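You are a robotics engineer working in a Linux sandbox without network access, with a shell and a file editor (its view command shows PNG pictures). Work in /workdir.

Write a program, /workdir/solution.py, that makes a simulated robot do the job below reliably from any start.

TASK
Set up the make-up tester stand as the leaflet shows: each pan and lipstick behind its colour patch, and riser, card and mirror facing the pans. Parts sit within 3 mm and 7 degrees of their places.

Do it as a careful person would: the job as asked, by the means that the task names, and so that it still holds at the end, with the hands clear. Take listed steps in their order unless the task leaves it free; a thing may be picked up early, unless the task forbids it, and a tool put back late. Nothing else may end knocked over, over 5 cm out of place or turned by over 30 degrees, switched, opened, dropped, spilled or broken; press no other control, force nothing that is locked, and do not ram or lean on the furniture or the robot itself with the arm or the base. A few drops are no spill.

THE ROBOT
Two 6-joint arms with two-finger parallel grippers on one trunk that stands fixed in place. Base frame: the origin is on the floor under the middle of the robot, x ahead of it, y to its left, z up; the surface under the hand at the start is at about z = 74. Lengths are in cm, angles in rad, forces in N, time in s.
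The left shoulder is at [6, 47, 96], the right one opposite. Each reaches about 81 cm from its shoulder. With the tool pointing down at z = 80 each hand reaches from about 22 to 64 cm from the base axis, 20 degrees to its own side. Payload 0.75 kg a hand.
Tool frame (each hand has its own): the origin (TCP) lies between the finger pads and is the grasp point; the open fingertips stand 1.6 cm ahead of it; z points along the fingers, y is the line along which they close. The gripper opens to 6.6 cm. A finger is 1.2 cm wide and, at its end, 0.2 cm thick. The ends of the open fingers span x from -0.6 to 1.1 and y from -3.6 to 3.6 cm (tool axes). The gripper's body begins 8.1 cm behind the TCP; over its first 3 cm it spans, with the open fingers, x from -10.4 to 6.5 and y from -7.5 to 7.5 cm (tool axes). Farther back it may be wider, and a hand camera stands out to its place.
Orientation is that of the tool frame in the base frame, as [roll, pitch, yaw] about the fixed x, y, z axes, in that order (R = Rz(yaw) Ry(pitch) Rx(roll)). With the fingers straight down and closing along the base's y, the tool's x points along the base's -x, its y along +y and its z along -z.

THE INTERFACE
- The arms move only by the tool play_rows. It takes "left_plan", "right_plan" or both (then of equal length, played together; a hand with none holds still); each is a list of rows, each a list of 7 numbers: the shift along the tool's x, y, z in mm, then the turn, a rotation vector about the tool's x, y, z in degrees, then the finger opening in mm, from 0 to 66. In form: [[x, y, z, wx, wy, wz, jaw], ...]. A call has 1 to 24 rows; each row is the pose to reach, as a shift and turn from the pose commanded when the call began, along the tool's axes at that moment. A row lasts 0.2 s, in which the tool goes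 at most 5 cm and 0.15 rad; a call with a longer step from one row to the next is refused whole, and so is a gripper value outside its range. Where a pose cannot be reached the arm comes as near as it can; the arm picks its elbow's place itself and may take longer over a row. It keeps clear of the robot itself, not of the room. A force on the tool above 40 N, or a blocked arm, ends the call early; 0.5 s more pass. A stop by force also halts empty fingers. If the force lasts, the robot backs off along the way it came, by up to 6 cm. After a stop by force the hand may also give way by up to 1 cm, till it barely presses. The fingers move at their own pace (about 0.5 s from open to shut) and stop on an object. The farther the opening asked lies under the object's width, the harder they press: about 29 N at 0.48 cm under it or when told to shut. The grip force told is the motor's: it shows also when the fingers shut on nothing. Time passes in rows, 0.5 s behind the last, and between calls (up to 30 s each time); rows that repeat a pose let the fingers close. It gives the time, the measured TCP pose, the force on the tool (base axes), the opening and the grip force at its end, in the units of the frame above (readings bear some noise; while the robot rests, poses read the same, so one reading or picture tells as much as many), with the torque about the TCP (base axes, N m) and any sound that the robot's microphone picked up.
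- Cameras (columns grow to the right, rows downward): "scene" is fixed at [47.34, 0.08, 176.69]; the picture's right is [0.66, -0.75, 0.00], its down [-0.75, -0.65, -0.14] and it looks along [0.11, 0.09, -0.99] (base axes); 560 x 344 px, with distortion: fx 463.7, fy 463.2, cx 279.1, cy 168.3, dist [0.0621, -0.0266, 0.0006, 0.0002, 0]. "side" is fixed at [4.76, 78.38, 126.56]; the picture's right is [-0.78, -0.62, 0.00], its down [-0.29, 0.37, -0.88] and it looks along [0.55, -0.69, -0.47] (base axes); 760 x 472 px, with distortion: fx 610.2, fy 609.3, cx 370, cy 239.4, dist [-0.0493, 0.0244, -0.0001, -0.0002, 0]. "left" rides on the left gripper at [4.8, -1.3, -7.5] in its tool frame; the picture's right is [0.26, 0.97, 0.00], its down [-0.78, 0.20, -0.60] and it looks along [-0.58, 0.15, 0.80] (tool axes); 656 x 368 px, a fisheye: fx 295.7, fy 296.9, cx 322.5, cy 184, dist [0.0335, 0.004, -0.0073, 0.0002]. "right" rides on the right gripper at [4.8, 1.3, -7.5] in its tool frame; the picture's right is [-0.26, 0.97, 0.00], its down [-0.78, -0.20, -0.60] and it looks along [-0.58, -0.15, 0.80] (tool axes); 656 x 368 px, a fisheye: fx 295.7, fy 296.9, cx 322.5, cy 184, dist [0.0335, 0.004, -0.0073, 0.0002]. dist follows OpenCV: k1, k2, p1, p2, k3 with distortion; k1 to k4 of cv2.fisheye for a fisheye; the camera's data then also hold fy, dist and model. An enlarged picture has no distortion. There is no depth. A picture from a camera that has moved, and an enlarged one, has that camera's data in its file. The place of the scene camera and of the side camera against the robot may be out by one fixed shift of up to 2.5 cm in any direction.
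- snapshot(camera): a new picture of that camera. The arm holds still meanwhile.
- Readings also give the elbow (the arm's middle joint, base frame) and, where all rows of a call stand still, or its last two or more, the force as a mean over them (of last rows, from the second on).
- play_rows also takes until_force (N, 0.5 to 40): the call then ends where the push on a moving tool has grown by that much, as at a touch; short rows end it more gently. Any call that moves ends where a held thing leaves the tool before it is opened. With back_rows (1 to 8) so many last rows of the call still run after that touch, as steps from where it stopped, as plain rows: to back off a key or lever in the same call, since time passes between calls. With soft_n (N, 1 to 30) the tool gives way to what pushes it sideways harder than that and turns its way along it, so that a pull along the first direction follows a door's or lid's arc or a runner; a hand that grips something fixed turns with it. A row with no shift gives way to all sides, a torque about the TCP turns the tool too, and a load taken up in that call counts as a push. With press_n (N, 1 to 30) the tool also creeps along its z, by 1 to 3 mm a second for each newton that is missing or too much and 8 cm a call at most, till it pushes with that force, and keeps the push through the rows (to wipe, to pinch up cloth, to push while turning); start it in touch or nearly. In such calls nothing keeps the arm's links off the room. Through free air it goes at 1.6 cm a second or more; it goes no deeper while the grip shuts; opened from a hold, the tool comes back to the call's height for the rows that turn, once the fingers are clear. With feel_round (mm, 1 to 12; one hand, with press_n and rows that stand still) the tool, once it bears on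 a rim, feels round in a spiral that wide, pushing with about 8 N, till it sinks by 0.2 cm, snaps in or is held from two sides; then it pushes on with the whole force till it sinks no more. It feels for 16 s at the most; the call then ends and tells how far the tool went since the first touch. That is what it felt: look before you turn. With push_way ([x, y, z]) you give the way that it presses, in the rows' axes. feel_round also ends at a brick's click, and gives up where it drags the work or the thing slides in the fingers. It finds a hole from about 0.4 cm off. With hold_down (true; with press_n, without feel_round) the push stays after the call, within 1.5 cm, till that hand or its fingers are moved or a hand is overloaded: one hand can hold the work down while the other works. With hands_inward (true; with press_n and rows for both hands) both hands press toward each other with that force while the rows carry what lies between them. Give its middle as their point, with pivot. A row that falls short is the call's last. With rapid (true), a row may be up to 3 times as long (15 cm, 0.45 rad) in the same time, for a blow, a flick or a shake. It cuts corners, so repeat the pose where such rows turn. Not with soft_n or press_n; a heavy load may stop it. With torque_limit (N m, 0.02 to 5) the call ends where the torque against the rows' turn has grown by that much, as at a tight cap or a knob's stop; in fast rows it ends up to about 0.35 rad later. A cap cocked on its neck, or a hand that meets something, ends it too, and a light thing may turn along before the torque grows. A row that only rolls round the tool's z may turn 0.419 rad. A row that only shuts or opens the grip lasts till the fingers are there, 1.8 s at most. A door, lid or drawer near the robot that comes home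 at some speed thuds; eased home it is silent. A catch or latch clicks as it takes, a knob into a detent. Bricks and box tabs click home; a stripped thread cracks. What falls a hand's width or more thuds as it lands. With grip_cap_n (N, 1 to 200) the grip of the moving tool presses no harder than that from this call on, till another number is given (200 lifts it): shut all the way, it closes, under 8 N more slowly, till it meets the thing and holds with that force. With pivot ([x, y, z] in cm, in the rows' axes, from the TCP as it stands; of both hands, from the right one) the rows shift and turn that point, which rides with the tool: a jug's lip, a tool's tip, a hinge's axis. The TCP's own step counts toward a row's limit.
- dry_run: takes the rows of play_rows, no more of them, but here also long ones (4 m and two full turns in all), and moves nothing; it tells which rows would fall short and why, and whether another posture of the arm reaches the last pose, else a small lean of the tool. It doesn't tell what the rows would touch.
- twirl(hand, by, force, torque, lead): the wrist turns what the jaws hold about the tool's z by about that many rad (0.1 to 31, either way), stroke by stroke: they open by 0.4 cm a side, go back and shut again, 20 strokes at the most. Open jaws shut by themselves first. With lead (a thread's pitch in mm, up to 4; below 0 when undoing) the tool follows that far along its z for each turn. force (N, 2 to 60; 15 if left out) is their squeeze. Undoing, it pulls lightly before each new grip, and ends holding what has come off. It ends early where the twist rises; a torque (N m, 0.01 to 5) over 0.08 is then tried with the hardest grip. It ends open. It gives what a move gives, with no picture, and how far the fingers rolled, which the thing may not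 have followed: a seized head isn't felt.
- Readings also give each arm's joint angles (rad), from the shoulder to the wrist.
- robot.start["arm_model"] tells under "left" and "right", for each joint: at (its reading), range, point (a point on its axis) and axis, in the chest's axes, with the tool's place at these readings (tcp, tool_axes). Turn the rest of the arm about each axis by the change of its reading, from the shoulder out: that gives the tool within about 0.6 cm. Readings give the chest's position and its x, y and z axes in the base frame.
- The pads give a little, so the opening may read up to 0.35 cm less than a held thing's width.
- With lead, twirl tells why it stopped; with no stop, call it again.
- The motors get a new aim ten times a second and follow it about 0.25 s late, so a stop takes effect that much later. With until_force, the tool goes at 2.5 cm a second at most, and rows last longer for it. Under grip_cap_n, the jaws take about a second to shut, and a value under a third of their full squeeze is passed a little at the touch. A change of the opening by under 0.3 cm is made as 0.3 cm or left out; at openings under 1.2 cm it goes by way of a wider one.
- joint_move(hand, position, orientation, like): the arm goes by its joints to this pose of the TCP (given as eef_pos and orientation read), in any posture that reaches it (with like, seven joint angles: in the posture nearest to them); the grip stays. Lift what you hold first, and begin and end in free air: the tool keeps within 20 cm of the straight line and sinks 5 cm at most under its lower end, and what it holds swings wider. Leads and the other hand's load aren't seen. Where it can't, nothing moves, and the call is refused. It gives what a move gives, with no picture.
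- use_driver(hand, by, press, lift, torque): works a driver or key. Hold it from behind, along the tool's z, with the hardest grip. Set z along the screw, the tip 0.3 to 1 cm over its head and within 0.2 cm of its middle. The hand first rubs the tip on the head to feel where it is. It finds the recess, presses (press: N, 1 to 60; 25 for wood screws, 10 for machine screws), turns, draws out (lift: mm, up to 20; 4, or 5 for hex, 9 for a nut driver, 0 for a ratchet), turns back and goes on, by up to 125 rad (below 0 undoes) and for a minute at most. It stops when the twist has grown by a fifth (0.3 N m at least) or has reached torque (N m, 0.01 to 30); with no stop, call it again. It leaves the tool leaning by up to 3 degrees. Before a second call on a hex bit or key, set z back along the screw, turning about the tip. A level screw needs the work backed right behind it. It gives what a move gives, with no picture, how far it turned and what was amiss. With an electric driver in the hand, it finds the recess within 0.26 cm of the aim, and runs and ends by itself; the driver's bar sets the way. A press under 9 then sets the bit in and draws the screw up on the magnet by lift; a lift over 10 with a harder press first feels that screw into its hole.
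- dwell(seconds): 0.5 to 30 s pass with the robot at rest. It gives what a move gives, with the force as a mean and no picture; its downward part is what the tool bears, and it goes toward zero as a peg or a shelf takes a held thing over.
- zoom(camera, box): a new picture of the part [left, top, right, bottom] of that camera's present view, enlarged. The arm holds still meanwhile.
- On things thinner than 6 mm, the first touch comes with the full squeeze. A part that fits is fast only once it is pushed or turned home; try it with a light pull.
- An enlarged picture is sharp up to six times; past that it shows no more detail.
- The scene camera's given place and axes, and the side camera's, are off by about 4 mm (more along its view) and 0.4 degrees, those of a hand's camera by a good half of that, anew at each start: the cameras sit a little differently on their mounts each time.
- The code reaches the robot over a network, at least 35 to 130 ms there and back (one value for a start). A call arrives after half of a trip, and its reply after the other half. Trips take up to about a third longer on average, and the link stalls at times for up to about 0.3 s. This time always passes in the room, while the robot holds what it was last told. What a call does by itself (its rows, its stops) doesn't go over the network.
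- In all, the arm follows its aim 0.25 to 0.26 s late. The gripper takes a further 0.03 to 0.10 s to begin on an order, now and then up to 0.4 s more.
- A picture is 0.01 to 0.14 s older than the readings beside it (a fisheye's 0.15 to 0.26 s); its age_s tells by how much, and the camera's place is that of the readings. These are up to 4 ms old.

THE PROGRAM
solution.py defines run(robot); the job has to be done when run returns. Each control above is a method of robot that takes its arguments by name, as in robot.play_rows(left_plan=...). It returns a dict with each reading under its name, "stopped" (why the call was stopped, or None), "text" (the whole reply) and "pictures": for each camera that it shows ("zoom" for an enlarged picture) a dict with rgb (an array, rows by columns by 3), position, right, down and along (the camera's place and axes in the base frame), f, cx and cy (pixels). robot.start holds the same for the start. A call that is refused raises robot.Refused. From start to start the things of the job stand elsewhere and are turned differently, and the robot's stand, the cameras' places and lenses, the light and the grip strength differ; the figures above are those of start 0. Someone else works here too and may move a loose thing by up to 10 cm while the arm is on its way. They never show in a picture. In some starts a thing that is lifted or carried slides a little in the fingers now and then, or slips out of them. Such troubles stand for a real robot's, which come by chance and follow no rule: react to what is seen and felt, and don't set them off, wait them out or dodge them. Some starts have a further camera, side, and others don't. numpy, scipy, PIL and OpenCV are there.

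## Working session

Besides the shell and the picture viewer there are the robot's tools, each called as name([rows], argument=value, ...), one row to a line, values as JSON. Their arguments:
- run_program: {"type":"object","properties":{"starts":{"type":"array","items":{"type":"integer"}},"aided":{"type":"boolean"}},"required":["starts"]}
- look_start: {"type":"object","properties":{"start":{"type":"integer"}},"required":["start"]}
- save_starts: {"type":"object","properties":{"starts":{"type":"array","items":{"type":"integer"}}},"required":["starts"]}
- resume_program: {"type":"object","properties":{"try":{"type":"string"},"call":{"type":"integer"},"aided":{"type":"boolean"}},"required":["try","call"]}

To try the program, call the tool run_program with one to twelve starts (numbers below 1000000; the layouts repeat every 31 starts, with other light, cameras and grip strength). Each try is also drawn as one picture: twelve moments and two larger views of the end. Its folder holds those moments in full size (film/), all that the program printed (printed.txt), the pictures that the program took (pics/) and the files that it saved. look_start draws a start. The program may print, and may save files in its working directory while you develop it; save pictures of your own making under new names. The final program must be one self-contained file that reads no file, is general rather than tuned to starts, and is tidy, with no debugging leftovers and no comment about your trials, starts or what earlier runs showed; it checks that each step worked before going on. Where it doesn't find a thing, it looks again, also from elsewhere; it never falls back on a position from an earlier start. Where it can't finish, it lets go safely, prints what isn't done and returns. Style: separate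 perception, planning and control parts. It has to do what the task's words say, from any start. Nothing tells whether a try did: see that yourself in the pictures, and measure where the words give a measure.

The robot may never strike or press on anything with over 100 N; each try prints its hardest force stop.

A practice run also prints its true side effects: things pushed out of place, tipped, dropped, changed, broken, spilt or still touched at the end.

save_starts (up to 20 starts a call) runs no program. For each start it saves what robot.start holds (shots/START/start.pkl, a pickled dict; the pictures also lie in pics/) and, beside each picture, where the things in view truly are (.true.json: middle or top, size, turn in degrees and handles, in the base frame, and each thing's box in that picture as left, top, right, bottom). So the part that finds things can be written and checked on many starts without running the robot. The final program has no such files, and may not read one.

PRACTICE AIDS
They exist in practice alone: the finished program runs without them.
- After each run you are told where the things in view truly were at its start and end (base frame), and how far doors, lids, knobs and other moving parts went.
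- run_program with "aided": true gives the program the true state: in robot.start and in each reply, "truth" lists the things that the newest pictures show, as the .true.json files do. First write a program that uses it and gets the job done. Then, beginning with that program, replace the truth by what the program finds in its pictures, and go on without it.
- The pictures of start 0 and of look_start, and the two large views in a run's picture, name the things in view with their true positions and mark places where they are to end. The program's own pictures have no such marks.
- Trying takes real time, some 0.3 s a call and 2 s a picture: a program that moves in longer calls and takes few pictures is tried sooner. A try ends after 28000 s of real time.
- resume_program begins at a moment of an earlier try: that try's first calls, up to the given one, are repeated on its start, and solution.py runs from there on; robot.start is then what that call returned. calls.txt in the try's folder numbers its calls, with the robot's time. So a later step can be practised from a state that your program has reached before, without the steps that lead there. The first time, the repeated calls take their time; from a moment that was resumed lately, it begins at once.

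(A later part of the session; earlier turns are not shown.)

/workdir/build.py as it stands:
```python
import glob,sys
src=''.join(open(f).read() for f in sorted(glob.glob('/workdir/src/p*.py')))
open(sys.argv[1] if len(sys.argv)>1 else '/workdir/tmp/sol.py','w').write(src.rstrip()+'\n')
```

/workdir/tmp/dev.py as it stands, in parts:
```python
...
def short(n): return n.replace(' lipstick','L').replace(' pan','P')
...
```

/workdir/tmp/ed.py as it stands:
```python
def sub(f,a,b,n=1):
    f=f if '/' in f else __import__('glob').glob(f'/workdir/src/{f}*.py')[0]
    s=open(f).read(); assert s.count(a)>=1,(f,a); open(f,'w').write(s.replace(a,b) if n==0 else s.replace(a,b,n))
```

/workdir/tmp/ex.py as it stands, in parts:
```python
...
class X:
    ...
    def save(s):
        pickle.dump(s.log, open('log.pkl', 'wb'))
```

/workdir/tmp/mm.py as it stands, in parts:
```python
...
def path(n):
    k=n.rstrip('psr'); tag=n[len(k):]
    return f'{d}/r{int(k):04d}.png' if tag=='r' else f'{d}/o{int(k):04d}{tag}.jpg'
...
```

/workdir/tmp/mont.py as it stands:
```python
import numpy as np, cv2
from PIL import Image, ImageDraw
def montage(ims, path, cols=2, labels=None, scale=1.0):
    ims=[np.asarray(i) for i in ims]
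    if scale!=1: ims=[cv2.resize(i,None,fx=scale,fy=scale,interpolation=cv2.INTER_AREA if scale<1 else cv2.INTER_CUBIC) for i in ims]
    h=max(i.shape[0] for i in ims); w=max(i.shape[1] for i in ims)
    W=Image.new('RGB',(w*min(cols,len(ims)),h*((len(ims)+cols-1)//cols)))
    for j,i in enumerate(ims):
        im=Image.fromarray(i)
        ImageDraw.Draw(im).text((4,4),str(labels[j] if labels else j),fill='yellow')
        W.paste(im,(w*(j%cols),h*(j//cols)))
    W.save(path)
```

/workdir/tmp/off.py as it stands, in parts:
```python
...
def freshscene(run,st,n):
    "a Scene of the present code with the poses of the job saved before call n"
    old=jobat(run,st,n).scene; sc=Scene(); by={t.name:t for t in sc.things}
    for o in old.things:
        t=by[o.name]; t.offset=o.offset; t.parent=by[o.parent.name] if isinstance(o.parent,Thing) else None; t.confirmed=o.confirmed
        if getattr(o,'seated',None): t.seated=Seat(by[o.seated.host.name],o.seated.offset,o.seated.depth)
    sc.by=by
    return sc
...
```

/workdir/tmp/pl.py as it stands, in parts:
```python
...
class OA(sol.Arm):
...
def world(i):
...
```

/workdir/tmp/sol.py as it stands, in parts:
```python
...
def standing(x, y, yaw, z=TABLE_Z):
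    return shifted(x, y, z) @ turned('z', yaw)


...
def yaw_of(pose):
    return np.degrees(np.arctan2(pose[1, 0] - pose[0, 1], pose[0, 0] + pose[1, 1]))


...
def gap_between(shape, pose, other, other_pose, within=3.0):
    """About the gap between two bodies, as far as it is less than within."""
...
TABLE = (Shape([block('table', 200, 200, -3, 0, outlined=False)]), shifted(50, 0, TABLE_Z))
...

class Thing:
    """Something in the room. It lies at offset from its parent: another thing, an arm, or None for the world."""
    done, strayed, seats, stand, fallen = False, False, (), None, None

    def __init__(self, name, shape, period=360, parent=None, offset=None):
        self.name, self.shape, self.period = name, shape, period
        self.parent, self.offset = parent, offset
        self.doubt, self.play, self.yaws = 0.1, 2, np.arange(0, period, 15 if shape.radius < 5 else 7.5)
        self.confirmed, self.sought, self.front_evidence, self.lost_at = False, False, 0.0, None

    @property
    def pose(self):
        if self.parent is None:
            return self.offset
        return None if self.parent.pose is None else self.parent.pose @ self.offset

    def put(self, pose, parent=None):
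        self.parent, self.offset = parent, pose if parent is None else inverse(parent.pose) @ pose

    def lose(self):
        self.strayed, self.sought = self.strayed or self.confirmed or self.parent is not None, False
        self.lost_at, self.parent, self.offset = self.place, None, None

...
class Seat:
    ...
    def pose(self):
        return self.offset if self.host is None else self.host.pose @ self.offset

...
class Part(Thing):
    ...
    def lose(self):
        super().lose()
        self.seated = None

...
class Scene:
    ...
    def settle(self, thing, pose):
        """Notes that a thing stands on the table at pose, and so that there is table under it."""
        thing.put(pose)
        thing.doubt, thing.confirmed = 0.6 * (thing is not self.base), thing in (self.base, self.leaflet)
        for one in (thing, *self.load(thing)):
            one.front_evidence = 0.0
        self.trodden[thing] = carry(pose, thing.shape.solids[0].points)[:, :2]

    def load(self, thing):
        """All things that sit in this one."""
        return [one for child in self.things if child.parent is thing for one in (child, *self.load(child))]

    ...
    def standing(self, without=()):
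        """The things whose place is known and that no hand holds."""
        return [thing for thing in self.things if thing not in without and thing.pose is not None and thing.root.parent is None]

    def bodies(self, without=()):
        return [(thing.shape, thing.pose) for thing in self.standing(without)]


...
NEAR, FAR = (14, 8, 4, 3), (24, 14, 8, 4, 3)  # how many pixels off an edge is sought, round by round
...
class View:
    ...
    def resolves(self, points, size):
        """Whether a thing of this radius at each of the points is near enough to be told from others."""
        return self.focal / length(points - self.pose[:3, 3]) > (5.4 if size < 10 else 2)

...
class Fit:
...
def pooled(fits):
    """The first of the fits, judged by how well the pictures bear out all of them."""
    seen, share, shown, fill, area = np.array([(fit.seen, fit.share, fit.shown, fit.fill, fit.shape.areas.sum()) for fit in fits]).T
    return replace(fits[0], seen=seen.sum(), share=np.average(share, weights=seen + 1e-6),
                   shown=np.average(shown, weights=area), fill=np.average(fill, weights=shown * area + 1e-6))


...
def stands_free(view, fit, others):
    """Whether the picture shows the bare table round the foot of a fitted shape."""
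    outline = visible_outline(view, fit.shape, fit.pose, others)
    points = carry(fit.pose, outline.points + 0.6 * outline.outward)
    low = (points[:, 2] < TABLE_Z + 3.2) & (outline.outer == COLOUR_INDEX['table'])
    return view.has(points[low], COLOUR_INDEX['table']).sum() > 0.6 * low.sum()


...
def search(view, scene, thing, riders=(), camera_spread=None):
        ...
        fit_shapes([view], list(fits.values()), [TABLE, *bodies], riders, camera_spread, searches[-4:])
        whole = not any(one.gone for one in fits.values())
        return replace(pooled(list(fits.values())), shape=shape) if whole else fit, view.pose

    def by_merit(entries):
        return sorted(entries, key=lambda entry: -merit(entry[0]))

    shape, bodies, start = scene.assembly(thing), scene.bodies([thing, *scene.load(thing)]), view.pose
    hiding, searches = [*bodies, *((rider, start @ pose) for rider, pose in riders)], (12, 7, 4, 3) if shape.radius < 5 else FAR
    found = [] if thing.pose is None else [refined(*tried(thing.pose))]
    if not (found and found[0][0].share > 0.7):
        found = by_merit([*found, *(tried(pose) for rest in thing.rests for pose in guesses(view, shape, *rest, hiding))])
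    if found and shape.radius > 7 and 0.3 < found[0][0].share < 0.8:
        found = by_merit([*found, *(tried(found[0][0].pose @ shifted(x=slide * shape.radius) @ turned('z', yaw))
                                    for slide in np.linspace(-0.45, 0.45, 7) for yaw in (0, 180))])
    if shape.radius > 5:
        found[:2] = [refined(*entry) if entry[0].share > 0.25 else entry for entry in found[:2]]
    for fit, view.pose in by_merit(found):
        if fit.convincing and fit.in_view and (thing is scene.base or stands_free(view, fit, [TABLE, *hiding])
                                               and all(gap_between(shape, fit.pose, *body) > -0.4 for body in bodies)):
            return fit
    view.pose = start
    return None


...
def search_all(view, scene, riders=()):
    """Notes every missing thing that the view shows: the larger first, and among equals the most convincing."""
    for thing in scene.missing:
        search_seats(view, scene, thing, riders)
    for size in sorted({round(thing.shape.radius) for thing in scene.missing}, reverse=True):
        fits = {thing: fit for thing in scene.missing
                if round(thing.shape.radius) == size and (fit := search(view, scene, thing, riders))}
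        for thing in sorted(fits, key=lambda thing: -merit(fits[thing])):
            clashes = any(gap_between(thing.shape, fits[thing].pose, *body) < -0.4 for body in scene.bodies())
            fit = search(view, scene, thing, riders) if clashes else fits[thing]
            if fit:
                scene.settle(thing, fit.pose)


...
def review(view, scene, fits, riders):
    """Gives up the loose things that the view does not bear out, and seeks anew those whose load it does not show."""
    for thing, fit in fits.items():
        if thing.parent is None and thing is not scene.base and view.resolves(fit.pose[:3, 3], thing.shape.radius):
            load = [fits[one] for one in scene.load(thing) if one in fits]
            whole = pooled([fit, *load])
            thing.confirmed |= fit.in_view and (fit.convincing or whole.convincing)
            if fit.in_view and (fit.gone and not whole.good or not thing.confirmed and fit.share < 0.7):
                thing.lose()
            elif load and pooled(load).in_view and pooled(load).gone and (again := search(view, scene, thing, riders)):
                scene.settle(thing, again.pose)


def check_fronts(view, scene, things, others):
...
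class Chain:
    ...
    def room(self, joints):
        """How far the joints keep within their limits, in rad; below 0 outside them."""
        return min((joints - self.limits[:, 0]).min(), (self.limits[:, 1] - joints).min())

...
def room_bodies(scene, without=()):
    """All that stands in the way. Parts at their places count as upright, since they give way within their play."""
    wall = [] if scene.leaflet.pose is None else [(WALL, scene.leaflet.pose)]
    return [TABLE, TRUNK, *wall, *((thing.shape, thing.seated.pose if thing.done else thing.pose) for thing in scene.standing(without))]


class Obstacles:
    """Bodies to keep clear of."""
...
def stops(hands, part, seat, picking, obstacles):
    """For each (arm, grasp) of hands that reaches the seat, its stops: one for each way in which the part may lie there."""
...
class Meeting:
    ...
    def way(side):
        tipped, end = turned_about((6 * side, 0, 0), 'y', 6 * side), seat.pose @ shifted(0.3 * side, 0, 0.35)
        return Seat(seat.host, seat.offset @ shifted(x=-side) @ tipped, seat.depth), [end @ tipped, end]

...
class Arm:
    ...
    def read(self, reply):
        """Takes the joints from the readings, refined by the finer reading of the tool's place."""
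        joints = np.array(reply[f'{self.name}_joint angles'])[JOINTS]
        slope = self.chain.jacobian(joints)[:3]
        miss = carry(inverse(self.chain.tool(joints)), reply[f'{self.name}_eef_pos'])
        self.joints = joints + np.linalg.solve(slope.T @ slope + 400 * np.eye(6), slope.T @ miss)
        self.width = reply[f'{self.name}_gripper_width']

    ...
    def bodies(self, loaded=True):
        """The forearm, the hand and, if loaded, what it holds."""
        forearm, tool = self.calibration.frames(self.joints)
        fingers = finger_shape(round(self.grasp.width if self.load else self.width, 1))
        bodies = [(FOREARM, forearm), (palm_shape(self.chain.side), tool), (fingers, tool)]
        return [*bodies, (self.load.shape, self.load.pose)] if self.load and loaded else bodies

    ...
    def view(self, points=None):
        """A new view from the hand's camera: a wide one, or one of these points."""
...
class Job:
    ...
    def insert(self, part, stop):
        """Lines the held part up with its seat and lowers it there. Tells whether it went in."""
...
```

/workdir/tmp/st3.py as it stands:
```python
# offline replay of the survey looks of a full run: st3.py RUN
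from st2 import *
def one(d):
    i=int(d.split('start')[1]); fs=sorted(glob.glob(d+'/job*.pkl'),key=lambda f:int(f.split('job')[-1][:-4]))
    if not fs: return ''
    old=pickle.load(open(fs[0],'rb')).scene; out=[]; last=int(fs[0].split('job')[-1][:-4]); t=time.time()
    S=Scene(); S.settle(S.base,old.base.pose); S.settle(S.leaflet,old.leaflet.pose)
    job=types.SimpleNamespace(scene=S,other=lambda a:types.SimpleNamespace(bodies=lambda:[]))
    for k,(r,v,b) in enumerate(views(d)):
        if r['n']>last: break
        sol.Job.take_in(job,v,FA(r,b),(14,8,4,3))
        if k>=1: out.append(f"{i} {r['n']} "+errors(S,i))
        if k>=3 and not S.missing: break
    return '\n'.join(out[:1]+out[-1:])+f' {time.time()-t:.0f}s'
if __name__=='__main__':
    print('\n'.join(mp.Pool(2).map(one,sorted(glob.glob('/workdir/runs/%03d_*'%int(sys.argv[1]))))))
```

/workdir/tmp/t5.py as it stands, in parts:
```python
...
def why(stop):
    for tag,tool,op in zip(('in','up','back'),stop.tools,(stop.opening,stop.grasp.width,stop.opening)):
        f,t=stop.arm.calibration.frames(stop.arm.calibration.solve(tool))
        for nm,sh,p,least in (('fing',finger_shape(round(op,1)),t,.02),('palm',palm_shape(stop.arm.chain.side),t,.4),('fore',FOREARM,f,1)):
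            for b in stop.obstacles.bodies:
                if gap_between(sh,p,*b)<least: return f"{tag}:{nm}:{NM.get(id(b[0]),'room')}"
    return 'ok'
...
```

```bash
cd /workdir && python3 - <<'E'
from PIL import Image
ims=[Image.open(f'/workdir/runs/024_start71/o{n:04d}s.jpg').resize((500,500)) for n in (8,15,18)]
M=Image.new('RGB',(1500,500)); [M.paste(im,(500*i,0)) for i,im in enumerate(ims)]; M.save('/workdir/tmp/m.png')
E
grep "look" runs/024_start71/log.txt | cut -c1-200 | head -12
```

```text
  look 8 l 0.03cm 0.1d base:1.0/1.0/723 0.4s
  look 12 r 0.02cm 0.0d base:0.9/0.9/883 0.7s
  look 15 l 0.38cm 0.2d base:0.8/0.9/641 1.8s
  look 18 r 0.19cm 0.1d base:0.7/0.9/494 brownP:0.2/0.6/156 0.9s
  look 20 r 0.20cm 0.2d base:0.8/1.0/496 foot:0.4/0.4/153 brownP:0.2/0.9/129 2.0s
  look 23 l 0.16cm 0.2d base:0.6/0.9/709 0.8s
  look 26 r 0.09cm 0.2d base:0.8/1.0/344 foot:0.3/0.3/154 brownP:0.2/0.9/128 0.5s
  look 29 l 0.16cm 0.3d base:0.8/0.9/333 0.6s
  look 32 r 0.13cm 0.3d base:0.5/0.9/844 card:0.5/0.2/169 0.6s
  look 35 l 0.11cm 0.1d base:0.9/1.0/640 0.4s
  look 38 r 0.12cm 0.4d base:0.9/1.0/606 brownP:0.3/0.7/156 0.5s
  look 40 r 0.08cm 0.2d base:0.6/0.6/97 0.5s
```

View /workdir/tmp/m.png

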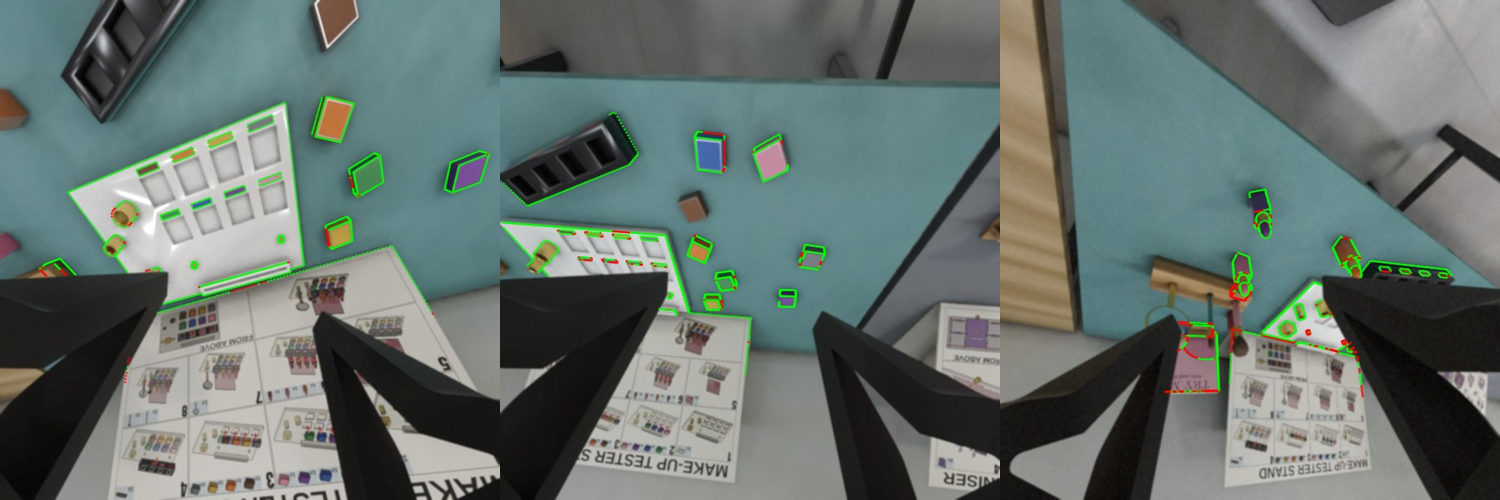

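```bash
cd /workdir && python3 - <<'E'
import sys; sys.path.insert(0,'tmp')
from ed import sub
sub('p25','''    """Something in the room. It lies at offset from its parent: another thing, an arm, or None for the world."""
''','''    """Something in the room. It lies at offset from its parent: another thing, an arm, or None for the world.

    credit counts the views that bore it out there since it was found, less those that did not.
    """
''')
sub('p25',"self.confirmed, self.sought, self.front_evidence, self.lost_at = False, False, 0.0, None","self.credit, self.sought, self.front_evidence, self.lost_at = 0, False, 0.0, None")
sub('p25',"self.strayed or self.confirmed or self.parent","self.strayed or self.credit > 0 or self.parent")
sub('p25',"thing.doubt, thing.confirmed = 0.6 * (thing is not self.base), thing in (self.base, self.leaflet)",
 "thing.doubt, thing.credit = 0.6 * (thing is not self.base), math.inf if thing in (self.base, self.leaflet) else 0")
sub('p25','''        """Notes that a thing stands on the table at pose, and so that there is table under it."""
        thing.put(pose)
''','''        """Notes that a thing stands on the table at pose: there is table under it, and no small thing in its way."""
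        for other in self.standing([thing]):
            if other.parent is None and other.shape.radius < SMALL and clash(thing.shape, pose, other.shape, other.pose):
                other.lose()
        thing.put(pose)
''')
sub('p25','''class Thing:
''','''SMALL = 5.0  # the radius of the largest thing that may be mistaken for a piece of another


def clash(*bodies):
    return gap_between(*bodies) < -0.4


class Thing:
''')
sub('p25',"15 if shape.radius < 5 else 7.5","15 if shape.radius < SMALL else 7.5")
sub('p35','''    for fit, view.pose in by_merit(found):
        if fit.convincing and fit.in_view and (thing is scene.base or stands_free(view, fit, [TABLE, *hiding])
                                               and all(gap_between(shape, fit.pose, *body) > -0.4 for body in bodies)):
''','''    rivals = [body for body in bodies if small or body[0].radius > SMALL]
    for fit, view.pose in by_merit(found):
        if fit.convincing and fit.in_view and (thing is scene.base or stands_free(view, fit, [TABLE, *hiding])
                                               and not any(clash(shape, fit.pose, *body) for body in rivals)):
''')
sub('p35','''    hiding, searches = [*bodies, *((rider, start @ pose) for rider, pose in riders)], (12, 7, 4, 3) if shape.radius < 5 else FAR
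''','''    hiding, small = [*bodies, *((rider, start @ pose) for rider, pose in riders)], shape.radius < SMALL
    searches = (12, 7, 4, 3) if small else FAR
''')
sub('p35',"    if shape.radius > 5:\n","    if not small:\n")
sub('p35',"clashes = any(gap_between(thing.shape, fits[thing].pose, *body) < -0.4 for body in scene.bodies())","clashes = any(clash(thing.shape, fits[thing].pose, *body) for body in scene.bodies())")
sub('p38','''            whole = pooled([fit, *load])
            thing.confirmed |= fit.in_view and (fit.convincing or whole.convincing)
            if fit.in_view and (fit.gone and not whole.good or not thing.confirmed and fit.share < 0.7):
                thing.lose()
''','''            whole = pooled([fit, *load])
            if fit.in_view and (fit.convincing or whole.convincing):
                thing.credit += thing.credit < 3
            elif fit.in_view and max(fit.share, whole.share) < (0.45 if thing.credit else 0.7):
                thing.credit -= 1
            if thing.credit < 0 or fit.in_view and fit.gone and not whole.good:
                thing.lose()
''')
sub('p38',"if thing.parent is None and thing is not scene.base and view.resolves(","if thing in scene.standing() and thing.parent is None and thing is not scene.base \\\n                and view.resolves(")
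import re,glob
for f in glob.glob('src/p*.py'):
    s=open(f).read(); s=re.sub(r"^(\s+print\((?:'   |part\.name, 'cost').*\))$",r"\1  # dev",s,flags=re.M); open(f,'w').write(s)
open('build.py','w').write('''import glob,sys
src=''.join(open(f).read() for f in sorted(glob.glob('/workdir/src/p*.py')))
if len(sys.argv)>1: src=''.join(l for l in src.splitlines(True) if not l.rstrip().endswith('# dev'))
open(sys.argv[1] if len(sys.argv)>1 else '/workdir/tmp/sol.py','w').write(src.rstrip()+'\\n')
''')
E
grep -n "confirmed" src/*.py tmp/off.py; sed -i 's/t.confirmed=o.confirmed/t.credit=getattr(o,"credit",1)/' tmp/off.py; grep -c "# dev" src/*.py | grep -v :0; python3 build.py; python3 tmp/st3.py 24 2>&1 | cut -c1-220; python3 tmp/st3.py 20 2>&1 | cut -c1-220
```

```text
tmp/off.py:36:        t=by[o.name]; t.offset=o.offset; t.parent=by[o.parent.name] if isinstance(o.parent,Thing) else None; t.confirmed=o.confirmed
src/p38_look.py:1
src/p70_job.py:4
63 13 holder:-- riser:0.0cm/179 riser e0.0 [card 69.9,-14.3,-124 e0.0] roseL:--
63 29 riser:0.1cm/179 riser e0.0 [card 69.7,-14.2,-123 e0.0] [mirror 56.8,-19.0,-82 e0.0] 36s
68 13 holder:-- foot:-- greyP:-- riser:0.1cm/-179 riser e0.0 orangeL:-- redL:--
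68 20 riser:0.1cm/-179 riser e0.0 [card 66.0,-18.7,-103 e0.0] [mirror 58.0,-19.1,-93 e0.0] 40s
71 12 holder:-- foot:-- brownP:39.8cm/-17 greyP:-- riser e0.0 purpleL:-- orangeL:-- roseL:--
71 23 riser e0.0 [card 70.5,-13.7,-74 e0.0] redL:0.1cm/44 [mirror 56.6,-20.1,-89 e0.0] 38s
74 13 holder:-- foot:-- riser e0.0 orangeL:-- roseL:--
74 18 riser e0.0 [card 62.9,-11.2,-116 e0.0] [mirror 49.6,-20.0,-106 e0.0] 26s
2 13 holder:-- purpleP:-- pinkP:-- riser:0.1cm/179 riser e0.0 [card 68.6,-15.8,-83 e0.0] purpleL:-- roseL:--
2 19 riser:0.1cm/180 riser e0.0 [card 68.5,-15.5,-80 e0.0] [mirror 49.3,-19.1,-93 e0.0] 23s
25 15 holder:-- foot:-- pinkP:-- riser:0.1cm/180 riser e0.0
25 21 riser:0.1cm/180 riser e0.0 [card 58.5,-18.0,-96 e0.0] [mirror 51.4,-19.6,-91 e0.0] 27s
3 13 holder:-- foot:-- greyP:-- riser:0.0cm/-180 riser e0.0 purpleL:--
3 39 riser:0.0cm/180 riser e0.0 [card 64.2,-16.2,-123 e0.0] [mirror 55.4,-18.4,-82 e0.0] 48s
36 13 holder:-- foot:-- pinkP:-- greyP:-- riser:0.1cm/179 riser e0.0 purpleL:-- orangeL:-- roseL:--
36 21 riser:0.2cm/179 riser e0.0 [card 64.3,-9.2,-78 e0.0] [mirror 53.4,-11.8,-83 e0.0] 35s
39 13 holder:-- foot:-- greenP:-- purpleP:-- pinkP:-- riser e0.0 purpleL:--
39 21 riser e0.0 [card 70.3,-15.9,-100 e0.0] [mirror 57.4,-18.5,-97 e0.0] 36s

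41 13 holder:-- foot:-- riser:0.2cm/180 riser e0.0 purpleL:--
41 19 riser:0.2cm/-180 riser e0.0 [card 63.8,-17.1,-81 e0.0] [mirror 53.3,-16.0,-92 e0.0] 23s
42 13 holder:-- foot:-- pinkP:0.1cm/-10 riser:0.1cm/180 riser e0.0
42 19 riser:0.2cm/180 riser e0.0 [card 63.0,-16.8,-66 e0.0] [mirror 50.7,-19.1,-108 e0.0] 26s
44 13 holder:-- foot:-- riser e0.0 purpleL:-- orangeL:-- roseL:--
44 19 riser e0.0 [card 59.1,-18.4,-71 e0.0] roseL:-- [mirror 49.1,-19.0,-92 e0.0] 26s
45 13 holder:-- foot:-- greenP:-- pinkP:57.4cm/-23 greyP:-- riser:0.1cm/-179 riser e0.0 purpleL:-- redL:--
45 24 riser:0.1cm/-179 riser e0.0 [card 61.9,-12.7,-120 e0.0] [mirror 53.6,-10.9,-76 e0.0] 29s
46 13 holder:-- foot:-- riser e0.0 purpleL:--
46 24 riser e0.0 [card 67.1,-17.6,-85 e0.0] [mirror 56.9,-15.0,-73 e0.0] 24s
47 13 holder:-- greyP:-- riser e0.0 [card 68.8,-16.9,-140 e0.0] purpleL:--
47 19 foot:-- riser e0.0 [mirror 57.8,-20.4,-85 e0.0] 18s
```

```bash
cd /workdir && cp -r src tmp/src_ctx8 && python3 build.py solution.py && python3 -m pyflakes solution.py 2>&1 | head; python3 -c "import solution" && grep -n "print(" solution.py
```

```text
python3.13: No module named pyflakes
2130:                print(f'Trouble: {trouble}.')
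2156:        print(f'Stopped: {trouble}.')
2158:    print(f"Not in place: {', '.join(undone)}." if undone else 'All parts are in place.')
```

run_program(starts=[63,71])

```text
start 63: the program ran to its end; ended at 1016 s after 527 calls; force stops 0; side effects: none; picture: runs/025_start63/film.png
truly, at the start (base frame, cm): white tester base middle [56.1, 13.4, 76.1], turned -90.0 degrees; black lipstick riser middle [41.3, 12.0, 75.4], turned -110.0 degrees; blue eyeshadow pan middle [41.5, 29.7, 74.7], turned -98.0 degrees; grey eyeshadow pan middle [43.1, 35.0, 74.7], turned 95.0 degrees; brown eyeshadow pan middle [39.9, 24.0, 74.7], turned -75.0 degrees; pink eyeshadow pan middle [47.7, 32.7, 74.7], turned -88.0 degrees; orange eyeshadow pan middle [54.0, 33.6, 74.7], turned -97.0 degrees; green eyeshadow pan middle [47.4, 40.3, 74.7], turned -100.0 degrees; gold eyeshadow pan middle [60.2, 31.1, 74.7], turned -123.0 degrees; purple eyeshadow pan middle [63.1, 38.5, 74.7], turned -68.0 degrees; orange tester lipstick middle [40.4, 0.3, 77.7], turned -50.0 degrees; purple tester lipstick middle [44.5, -15.2, 77.7], turned -109.0 degrees; red tester lipstick middle [44.9, -0.7, 77.7], turned -77.0 degrees; pink tester lipstick middle [39.5, -10.0, 77.7], turned -59.0 degrees; big blusher brush middle [55.5, -8.7, 80.9], turned -82.0 degrees; slim eyeshadow brush middle [56.1, -13.2, 80.7], turned -82.0 degrees
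truly, at the end (base frame, cm): white tester base middle [56.1, 13.4, 76.1], turned -90.0 degrees; black lipstick riser middle [59.6, 16.9, 77.0], turned -90.0 degrees; blue eyeshadow pan middle [55.0, 14.9, 75.8], turned -90.0 degrees; grey eyeshadow pan middle [50.5, 22.9, 75.8], turned 90.0 degrees; brown eyeshadow pan middle [50.5, 10.9, 75.8], turned -90.0 degrees; pink eyeshadow pan middle [55.0, 22.9, 75.8], turned -179.0 degrees; orange eyeshadow pan middle [50.5, 14.9, 75.8], turned 91.0 degrees; green eyeshadow pan middle [55.0, 10.9, 75.8], turned 0.0 degrees; gold eyeshadow pan middle [50.5, 18.8, 75.8], turned -180.0 degrees; purple eyeshadow pan middle [55.0, 18.9, 75.8], turned -89.0 degrees; orange tester lipstick middle [59.6, 14.9, 80.6], turned 0.0 degrees; purple tester lipstick middle [59.6, 10.9, 80.6], turned 0.0 degrees; red tester lipstick middle [59.7, 22.9, 80.6], turned 0.0 degrees; pink tester lipstick middle [59.7, 18.9, 80.6], turned -1.0 degrees; big blusher brush middle [51.4, 6.6, 82.1], turned -37.0 degrees; slim eyeshadow brush middle [54.0, 3.1, 81.9], turned -85.0 degrees
Trouble: the blue pan is not where it was.
Trouble: the riser has slid in the fingers.
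Trouble: the card is not where it was.
All parts are in place.

start 71: the program ran to its end; ended at 1160 s after 593 calls; force stops 0; side effects: none; picture: runs/025_start71/film.png
truly, at the start (base frame, cm): white tester base middle [56.8, 13.0, 76.1], turned -91.0 degrees; black lipstick riser middle [41.2, 16.1, 75.4], turned -72.0 degrees; blue eyeshadow pan middle [39.8, 32.4, 74.7], turned -93.0 degrees; grey eyeshadow pan middle [51.5, 45.5, 74.7], turned -96.0 degrees; brown eyeshadow pan middle [45.3, 29.6, 74.7], turned -71.0 degrees; pink eyeshadow pan middle [40.1, 38.7, 74.7], turned -64.0 degrees; orange eyeshadow pan middle [51.4, 29.3, 74.7], turned -116.0 degrees; green eyeshadow pan middle [57.1, 32.8, 74.7], turned -76.0 degrees; gold eyeshadow pan middle [62.6, 29.8, 74.7], turned -85.0 degrees; purple eyeshadow pan middle [60.2, 43.4, 74.7], turned -176.0 degrees; orange tester lipstick middle [41.8, 0.9, 77.7], turned 14.0 degrees; purple tester lipstick middle [41.9, -13.7, 77.7], turned 34.0 degrees; red tester lipstick middle [62.2, -7.2, 77.7], turned -111.0 degrees; pink tester lipstick middle [50.4, -11.6, 77.7], turned -88.0 degrees; big blusher brush middle [56.4, -9.8, 80.9], turned -89.0 degrees; slim eyeshadow brush middle [56.5, -14.3, 80.7], turned -89.0 degrees
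truly, at the end (base frame, cm): white tester base middle [56.8, 13.0, 76.1], turned -91.0 degrees; black lipstick riser middle [60.4, 16.4, 77.0], turned -91.0 degrees; blue eyeshadow pan middle [55.7, 14.5, 75.8], turned 89.0 degrees; grey eyeshadow pan middle [51.4, 22.6, 75.8], turned 89.0 degrees; brown eyeshadow pan middle [51.2, 10.5, 75.8], turned -91.0 degrees; pink eyeshadow pan middle [55.9, 22.5, 75.8], turned 89.0 degrees; orange eyeshadow pan middle [51.2, 14.6, 75.8], turned -91.0 degrees; green eyeshadow pan middle [55.7, 10.5, 75.8], turned -1.0 degrees; gold eyeshadow pan middle [51.3, 18.6, 75.8], turned 180.0 degrees; purple eyeshadow pan middle [55.8, 18.5, 75.8], turned 90.0 degrees; orange tester lipstick middle [60.3, 14.4, 80.6], turned 89.0 degrees; purple tester lipstick middle [60.3, 10.4, 80.6], turned 89.0 degrees; red tester lipstick middle [60.6, 22.4, 80.6], turned -91.0 degrees; pink tester lipstick middle [60.4, 18.4, 80.6], turned -1.0 degrees; big blusher brush middle [51.9, 6.2, 82.1], turned -37.0 degrees; slim eyeshadow brush middle [54.4, 2.7, 81.9], turned -37.0 degrees
Trouble: no way was found for the red lipstick.
Trouble: no way was found for the red lipstick.
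Trouble: no way was found for the red lipstick.
Trouble: no way was found for the red lipstick.
Trouble: no way was found for the red lipstick.
Trouble: no way was found for the red lipstick.
Trouble: no way was found for the red lipstick.
Trouble: no way was found for the red lipstick.
Trouble: no way was found for the red lipstick.
Trouble: no way was found for the red lipstick.
All parts are in place.
```

View /workdir/runs/025_start71/film.png

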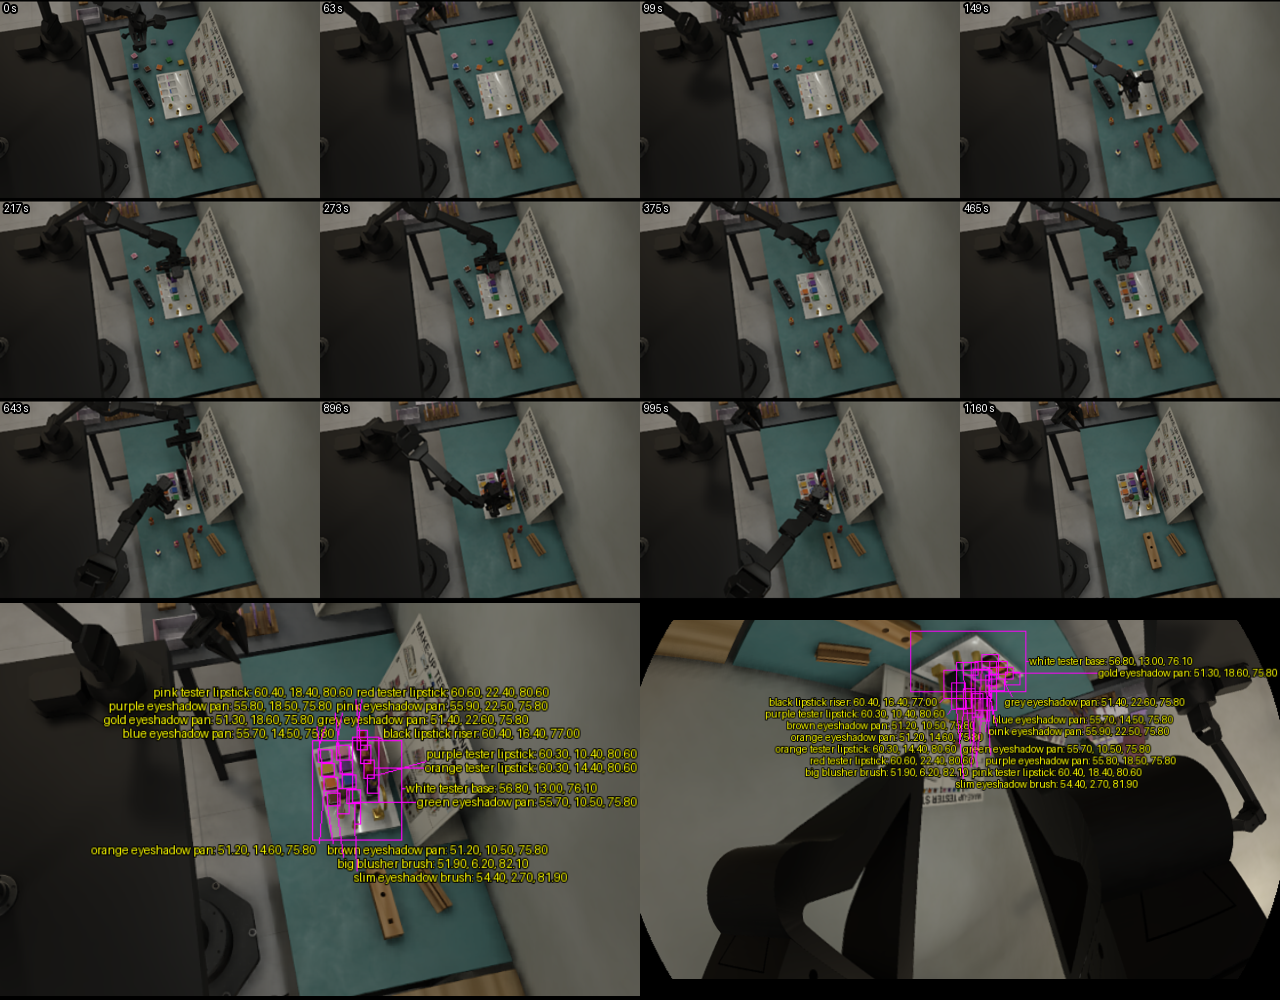

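```bash
cd /workdir; ls runs/025_start71 runs/025_start71/film; ls runs/025_start71/pics | wc -l
```

```text
runs/025_start71:
calls.txt
film
film.png
pics
printed.txt
solution.py

runs/025_start71/film:
00_0s.png
01_63s.png
02_99s.png
03_149s.png
04_217s.png
05_273s.png
06_375s.png
07_465s.png
08_643s.png
09_896s.png
10_995s.png
11_1160s.png
418
```

```bash
cd /workdir && cat tmp/t10.py; echo ------; cat tmp/t8.py | head -30; echo ------; ls tmp/*.py | tr '\n' ' '; grep -l "feet.pkl" tmp/*.py; grep -n "def truth" -A8 tmp/dbg.py; grep -n "def tpose" -A5 tmp/dbg.py
```

```text
from t5 import *
import sys
np.set_printoptions(suppress=True,linewidth=150,precision=2)
for run,st in [(22,87)]+[(20,s) for s in (2,3,36,39,41,42,44,45,46,47)]:
    job,sc,part=rejob(run,st,'card'); t=time.time(); cost,steps=plan(sc,part,job.arms); stop=steps[1]; arm=stop.arm; w=job.other(arm)
    arm.joints=arm.calibration.solve(stop.tools[1]); arm.grasp=stop.grasp; arm.load=part; part.put(stop.seat.raised(3),arm); t=time.time()
    tool=fronting(w,stop.seat.pose,Obstacles(room_bodies(sc)+arm.bodies()))
    e=None if tool is None else (tool@w.mount)[:3,3]-stop.seat.pose[:3,3]
    print(st,arm.name,round(180-lean_of(stop.grasp.pose)),carry(stop.grasp.pose,FINGERTIP).round(1),stop.seat.slant,stop.seat.pose[:3,3],e,e is not None and (unit(e)@stop.seat.pose[:3,1]).round(2),f'{time.time()-t:.1f}s')
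------
from t5 import *
import t5,sys
np.set_printoptions(suppress=True,linewidth=150,precision=2)
for st,name in ((25,'rose lipstick'),(25,'mirror'),(47,'mirror'),(42,'mirror'),(3,'mirror'),(25,'slim brush'),(25,'big brush')):
    job,sc,part=rejob(20,st,name); t=time.time(); cost,steps=plan(sc,part,job.arms)
    print(st,name,round(cost,2),f'{time.time()-t:.0f}s',steps and [(s.arm.name,round(180-lean_of(s.grasp.pose)),carry(s.grasp.pose,FINGERTIP).round(1)) for s in steps[:2]],steps and len(steps),steps and steps[1].seat.pose[:3,3])
------
tmp/arm0.py tmp/b1.py tmp/b2.py tmp/c1.py tmp/c2.py tmp/cd.py tmp/cs.py tmp/ctl.py tmp/d1.py tmp/d2.py tmp/dbg.py tmp/dev.py tmp/e1.py tmp/e2.py tmp/e3.py tmp/e4.py tmp/e5.py tmp/e6.py tmp/e7.py tmp/ed.py tmp/ex.py tmp/f1.py tmp/fr.py tmp/full.py tmp/geo.py tmp/ins.py tmp/k1.py tmp/kin.py tmp/lay.py tmp/lk.py tmp/mm.py tmp/mont.py tmp/off.py tmp/ov.py tmp/pl.py tmp/pl2.py tmp/po.py tmp/pv.py tmp/raw.py tmp/rect.py tmp/rect2.py tmp/s1.py tmp/s2.py tmp/s3.py tmp/s4.py tmp/s5.py tmp/s6.py tmp/s7.py tmp/short.py tmp/sl.py tmp/sol.py tmp/st1.py tmp/st2.py tmp/st3.py tmp/t.py tmp/t1.py tmp/t10.py tmp/t11.py tmp/t2.py tmp/t2b.py tmp/t3.py tmp/t4.py tmp/t5.py tmp/t6.py tmp/t7.py tmp/t8.py tmp/t9.py tmp/v1.py tmp/lay.py
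tmp/pl.py
18:def truth(i):
19-    T={}
20-    for c in ['scene','side','left','right']:
21-        for t in json.load(open(f'/workdir/shots/{i%31}/pics/000_{c}.true.json'))['things']: T[t['name']]=t
22-    return T
23-def tpose(t): return standing(*t['centre'][:2],t['yaw'])
24-def toolpose(r,h): return rigid(Rotation.from_euler('xyz',r[h+'_orientation']).as_matrix(),r[h+'_eef_pos'])
23:def tpose(t): return standing(*t['centre'][:2],t['yaw'])
24-def toolpose(r,h): return rigid(Rotation.from_euler('xyz',r[h+'_orientation']).as_matrix(),r[h+'_eef_pos'])
```

```bash
cd /workdir && cat tmp/pl.py; echo -----; cat tmp/t5.py | head -24; cat src/p40*.py | sed -n 1,69p
```

```text
# offline planning of all layouts: python3 tmp/pl.py part-name-filter [layouts]
from off import *
import multiprocessing as mp
F=pickle.load(open('/workdir/tmp/feet.pkl','rb'))
class OA(sol.Arm):
    def __init__(s,st,name):
        s.name=name; s.chain=Chain(st['arm_model'][name],st['chest position']); s.read(st)
        s.calibration=Calibration(s.chain,s.joints); s.load=s.grasp=None; s.jaw=6.6
        s.mount=inverse(s.chain.tool(s.joints))@camera_pose(st['pictures'][name])
def world(i):
    T=truth(i); S=Scene()
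    for t in S.things:
        if t.parent is None and tname(t.name) in T: S.settle(t,tpose(T[tname(t.name)]))
    b=T['big blusher brush']; S.settle(S.things[2],tpose(b)@shifted(5.5,0,0)); bx,by=S.base.pose[:2,3]
    L=[r for r in F[i] if r[0]=='leaflet' and r[3]>0.85]
    S.settle(S.leaflet,L[0][2] if L else standing(66.8 if bx>53.3 else 61.8,by+3,-90))
    f=sorted([r for r in F[i] if r[0]=='foot' and r[3]>0.3],key=lambda r:-r[5])
    p=f[0][2] if f else standing(bx+13,-15,-80)
    S.settle(S.things[3],standing(p[0,3],p[1,3],wrapped(yaw_of(p)+90,180)-90))
    return S
def desc(s):
    g=s.grasp; z=g.pose[:3,2]; tip=carry(g.pose,FINGERTIP)
    return f"{s.arm.name[0]}({tip[0]:.0f},{tip[2]:.0f} t{180-lean_of(g.pose):.0f}{' L%d'%g.lean if g.lean else ''} c{s.cost:.1f})"
def one(i):
    S=world(i); st=pickle.load(open(f'/workdir/shots/{i}/start.pkl','rb')); arms=[OA(st,n) for n in('left','right')]; out=[]
    for p in S.parts:
        if any(k in p.name for k in sys.argv[1].split(',')):
            for _ in range(2):
                t=time.time(); c,steps=plan(S,p,arms)
                out.append(f"{short(p.name)} {c:.1f} "+(' '.join(desc(s) for s in steps[:2])+(f' M{steps[2].cost:.1f}' if len(steps)>2 else '') if steps else 'NONE')+f' {time.time()-t:.0f}s')
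                if not steps or steps[1].seat.host is not None: break
                p.put(steps[1].seat.pose)
        p.put(p.home.pose,p.home.host)
    return f'{i}: '+' | '.join(out)
if __name__=='__main__':
    print('\n'.join(mp.Pool(2).map(one,[int(a) for a in sys.argv[2:]] or range(31),1)))
-----
from off import *
import collections
def rejob(run,st,name):
    "job pickled at the start of a part's install, with a fresh scene"
    n=[int(l.split()[-1]) for l in open(f'/workdir/runs/{run:03d}_start{st}/log.txt') if l.startswith('== '+name)][0]
    job=jobat(run,st,n); sc=freshscene(run,st,n); sc.trodden={k.name:v for k,v in job.scene.trodden.items()}; job.scene=sc
    for a in job.arms: a.load=None; a.chain.limits=Chain(job.robot.start["arm_model"][a.name],job.robot.start["chest position"]).limits
    return job,sc,sc.by[name]
def why(stop):
    for tag,tool,op in zip(('in','up','back'),stop.tools,(stop.opening,stop.grasp.width,stop.opening)):
        f,t=stop.arm.calibration.frames(stop.arm.calibration.solve(tool))
        for nm,sh,p,least in (('fing',finger_shape(round(op,1)),t,.02),('palm',palm_shape(stop.arm.chain.side),t,.4),('fore',FOREARM,f,1)):
            for b in stop.obstacles.bodies:
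                if gap_between(sh,p,*b)<least: return f"{tag}:{nm}:{NM.get(id(b[0]),'room')}"
    return 'ok'
if __name__=='__main__':
  for st,name in ((25,'rose lipstick'),(25,'mirror'),(47,'mirror')):
    job,sc,part=rejob(20,st,name); NM={id(t.shape):t.name for t in sc.things}; NM[id(WALL)]='wall'
    ob=Obstacles(room_bodies(sc,[part])); hands=[(a,g) for a in job.arms for g in part.grasps]
    print(st,name,part.pose[:3,3].round(1),round(yaw_of(part.pose)))
    for tag,seat,pk in (('pick',part.seat,True),('place',part.home,False)):
        S=stops(hands,part,seat,pk,ob); print('  ',tag,dict(collections.Counter(s.arm.name[0]+':'+why(s) for v in S.values() for s in v)))
# ---------------------------------------------------------------------------
# Kinematics
# ---------------------------------------------------------------------------

JOINTS = [0, 1, 3, 4, 5, 6]


def about_y(angle):
    cos, sin = math.cos(angle), math.sin(angle)
    return np.array([[cos, 0, sin], [0, 1, 0], [-sin, 0, cos]])


def about_z(angle):
    cos, sin = math.cos(angle), math.sin(angle)
    return np.array([[cos, -sin, 0], [sin, cos, 0], [0, 0, 1]])


class Chain:
    """An arm's links. Its joints are waist, shoulder, elbow, forearm roll, wrist bend and wrist roll."""

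    def __init__(self, model, chest):
        at = np.array(model['at'])[JOINTS]
        _, self.shoulder, elbow, _, wrist, _ = np.array(model['point'])[JOINTS] + chest
        self.side = np.sign(model['axis'][0][2])
        ahead, _, up = about_z(self.side * at[0]).T @ (elbow - self.shoulder)
        self.upper, self.crook = math.hypot(ahead, up), math.atan2(ahead, up) - at[1]
        self.forearm, self.hand = length(wrist - elbow), length(np.add(model['tcp'], chest) - wrist)
        self.limits = np.array(model['range'])[JOINTS] + np.outer((0.1, 0.04, 0.1, 0.1, 0.1, 0.1), (1, -1))
        self.limits[2, 0], self.limits[4, 0] = self.crook + 0.3, 0.15

    def frames(self, joints):
        """The poses of the forearm, at the wrist, and of the tool."""
        waist = about_z(self.side * joints[0])
        forearm = waist @ about_y(joints[1] + joints[2]) @ about_z(self.side * joints[3])
        tool = forearm @ about_y(joints[4]) @ about_z(self.side * joints[5])
        wrist = self.shoulder + self.upper * waist @ about_y(joints[1] + self.crook)[:, 2] + self.forearm * forearm[:, 2]
        return rigid(forearm, wrist), rigid(tool, wrist + self.hand * tool[:, 2])

    def tool(self, joints):
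        return self.frames(joints)[1]

    def jacobian(self, joints):
        """The tool's shift and turn, in its own axes, for a step of each joint."""
        back = inverse(self.tool(joints))
        return np.column_stack([six_of(back @ self.tool(joints + 1e-5 * step)) / 1e-5 for step in np.eye(6)])

    def solve(self, pose):
        """The joints that bring the tool to pose, or as near to it as the stretched arm comes."""
        x, y, z = pose[:3, 3] - self.hand * pose[:3, 2] - self.shoulder
        heading = math.atan2(y, x)
        cos = (x * x + y * y + z * z - self.upper ** 2 - self.forearm ** 2) / (2 * self.upper * self.forearm)
        bend = math.acos(min(max(cos, -1), 1))
        lean = math.atan2(math.hypot(x, y), z) - math.atan2(self.forearm * math.sin(bend),
                                                            self.upper + self.forearm * math.cos(bend))
        wrist = (about_z(heading) @ about_y(lean + bend)).T @ pose[:3, :3]
        return np.array([self.side * heading, lean - self.crook, bend + self.crook,
                         self.side * math.atan2(wrist[1, 2], wrist[0, 2]), math.acos(min(max(wrist[2, 2], -1), 1)),
                         self.side * math.atan2(wrist[2, 1], -wrist[2, 0])])

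    def room(self, joints):
        """How far the joints keep within their limits, in rad; below 0 outside them."""
        return min((joints - self.limits[:, 0]).min(), (self.limits[:, 1] - joints).min())

    def travel(self, start, end):
        """About how far the fastest point of the hand goes between two postures."""
        step = six_of(inverse(self.tool(start)) @ self.tool(end))
        return max(length(step[:3]) + 12 * length(step[3:]), 12 * np.abs(end - start).max())
```

```bash
cd /workdir && sed -i 's/        p.put(p.home.pose,p.home.host)/        p.put(p.home.pose,p.home.host); p.seated=p.home/' tmp/pl.py && time python3 tmp/pl.py pan,riser,card,lipstick,mirror,brush > tmp/pl_all.txt 2>&1; python3 - <<'E'
import re
for l in open('/workdir/tmp/pl_all.txt'):
    if ': ' not in l: print(l.rstrip()); continue
    i,rest=l.split(': ',1); out=[]
    for e in rest.split(' | '):
        m=re.match(r'(.*?) ([\d.]+) ',e)
        if float(m.group(2))>3.5: out.append(e.strip())
    print(i,' | '.join(out))
E
```

```text
0 
1 
2 card 4.4 r(4,11 t15 L28 c0.2) l(0,11 t45 c0.0) M0.9 3s
3 
4 
5 card 4.3 r(4,11 t30 L28 c0.1) l(0,11 t30 c0.4) M0.2 2s
6 
7 
8 card 4.8 r(4,11 t45 L14 c0.4) l(0,11 t45 c1.7) M0.1 2s
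9 card 7.1 r(4,11 t15 L42 c0.2) l(-4,11 t30 c1.5) M0.9 1s | redL 100.0 NONE 3s
10 
11 card 5.2 r(4,11 t15 L21 c0.1) l(-4,11 t15 c0.8) M1.5 4s
12 
13 card 4.1 r(0,11 t45 L7 c0.5) l(-4,11 t15 c0.5) M0.9 5s
14 
15 mirror 4.5 r(1,10 t45 c0.3) l(0,6 t63 c1.2) M0.9 1s
16 
17 roseL 100.0 NONE 2s
18 card 4.8 r(0,11 t15 L35 c0.1) l(-4,11 t45 c0.0) M0.9 2s
19 
20 card 4.9 r(4,11 t30 L35 c0.2) l(0,11 t30 c0.8) M0.2 2s
21 card 4.0 r(4,11 t45 L21 c0.3) l(0,11 t45 c0.5) M0.1 1s
22 card 6.7 r(4,11 t0 L35 c0.2) l(-4,11 t45 c1.3) M0.8 2s
23 card 4.6 r(4,11 t30 L14 c0.4) l(-2,11 t30 c1.6) M0.1 1s
24 
25 purpleL 5.7 r(0,3 t50 c2.7) r(0,3 t50 c0.7) 1s | roseL 3.9 l(0,3 t40 c0.3) l(0,3 t40 c0.1) 8s
26 card 5.7 r(4,11 t15 L35 c0.1) l(-4,11 t15 c0.1) M1.5 3s
27 
28 card 5.7 r(4,11 t30 L35 c0.2) l(0,11 t45 c1.3) M0.1 2s
29 card 5.2 r(0,11 t30 L35 c0.2) l(-4,11 t30 c1.0) M0.2 1s
30 
real	1m59.108s
user	3m49.497s
sys	0m1.549s
```

```bash
cd /workdir && cat > tmp/t12.py <<'E'
from pl import *
import t5,collections
for i,name in ((9,'red lipstick'),(17,'rose lipstick'),(25,'purple lipstick')):
    S=world(i); st=pickle.load(open(f'/workdir/shots/{i}/start.pkl','rb')); arms=[OA(st,n) for n in('left','right')]
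    for p in S.parts:
        if p.name==name: break
        p.put(p.home.pose,p.home.host); p.seated=p.home
    t5.NM={id(t.shape):t.name for t in S.things}; t5.NM[id(WALL)]='wall'
    print(i,name,[(short(t.name),t.pose[:2,3].round(1).tolist(),round(yaw_of(t.pose))) for t in S.things if not t.done and t.name!='card'])
    ob=Obstacles(room_bodies(S,[p])); hands=[(a,g) for a in arms for g in p.grasps]
    for tag,seat,pk in (('pick',p.seat,True),):
        Z=stops(hands,p,seat,pk,ob); print('  ',tag,dict(collections.Counter(s.arm.name[0]+':'+t5.why(s) for v in Z.values() for s in v)))
E
python3 tmp/t12.py
```

```text
9 red lipstick [('base', [56.8, 13.0], -91), ('leaflet', [66.8, 16.0], -90), ('holder', [56.5, -15.3], -89), ('foot', [71.0, -13.8], -73), ('redL', [62.2, -7.1], -111), ('mirror', [56.6, -20.0], -89), ('big brush', [56.4, -9.8], -89), ('slim brush', [56.5, -14.3], -89)]
   pick {'r:in:fing:big brush': 7}
17 rose lipstick [('base', [55.9, 14.1], -91), ('leaflet', [67.0, 14.2], -89), ('holder', [54.6, -14.3], -91), ('foot', [62.7, -19.8], -96), ('roseL', [61.7, -8.9], -69), ('redL', [44.6, -0.3], -108), ('mirror', [54.5, -19.0], -91), ('big brush', [54.7, -8.8], -91), ('slim brush', [54.6, -13.3], -91)]
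   pick {'r:in:fing:big brush': 12}
25 purple lipstick [('base', [49.5, 12.2], 92), ('leaflet', [61.5, 14.8], -91), ('holder', [51.4, -14.9], -91), ('foot', [58.7, -18.0], -98), ('purpleL', [47.6, -4.5], -89), ('orangeL', [37.5, -6.1], -87), ('roseL', [38.0, -14.1], -56), ('redL', [43.5, -4.4], -81), ('mirror', [51.3, -19.6], -91), ('big brush', [51.5, -9.4], -91), ('slim brush', [51.4, -13.9], -91)]
   pick {'l:in:fing:card': 7, 'l:in:palm:card': 4, 'l:in:fing:red lipstick': 1, 'l:in:palm:orange lipstick': 2, 'l:in:fing:riser': 2, 'r:in:fing:big brush': 12, 'r:in:palm:card': 15, 'r:in:fing:red lipstick': 9, 'r:ok': 3, 'r:in:palm:big brush': 1, 'r:in:palm:orange lipstick': 2}
```

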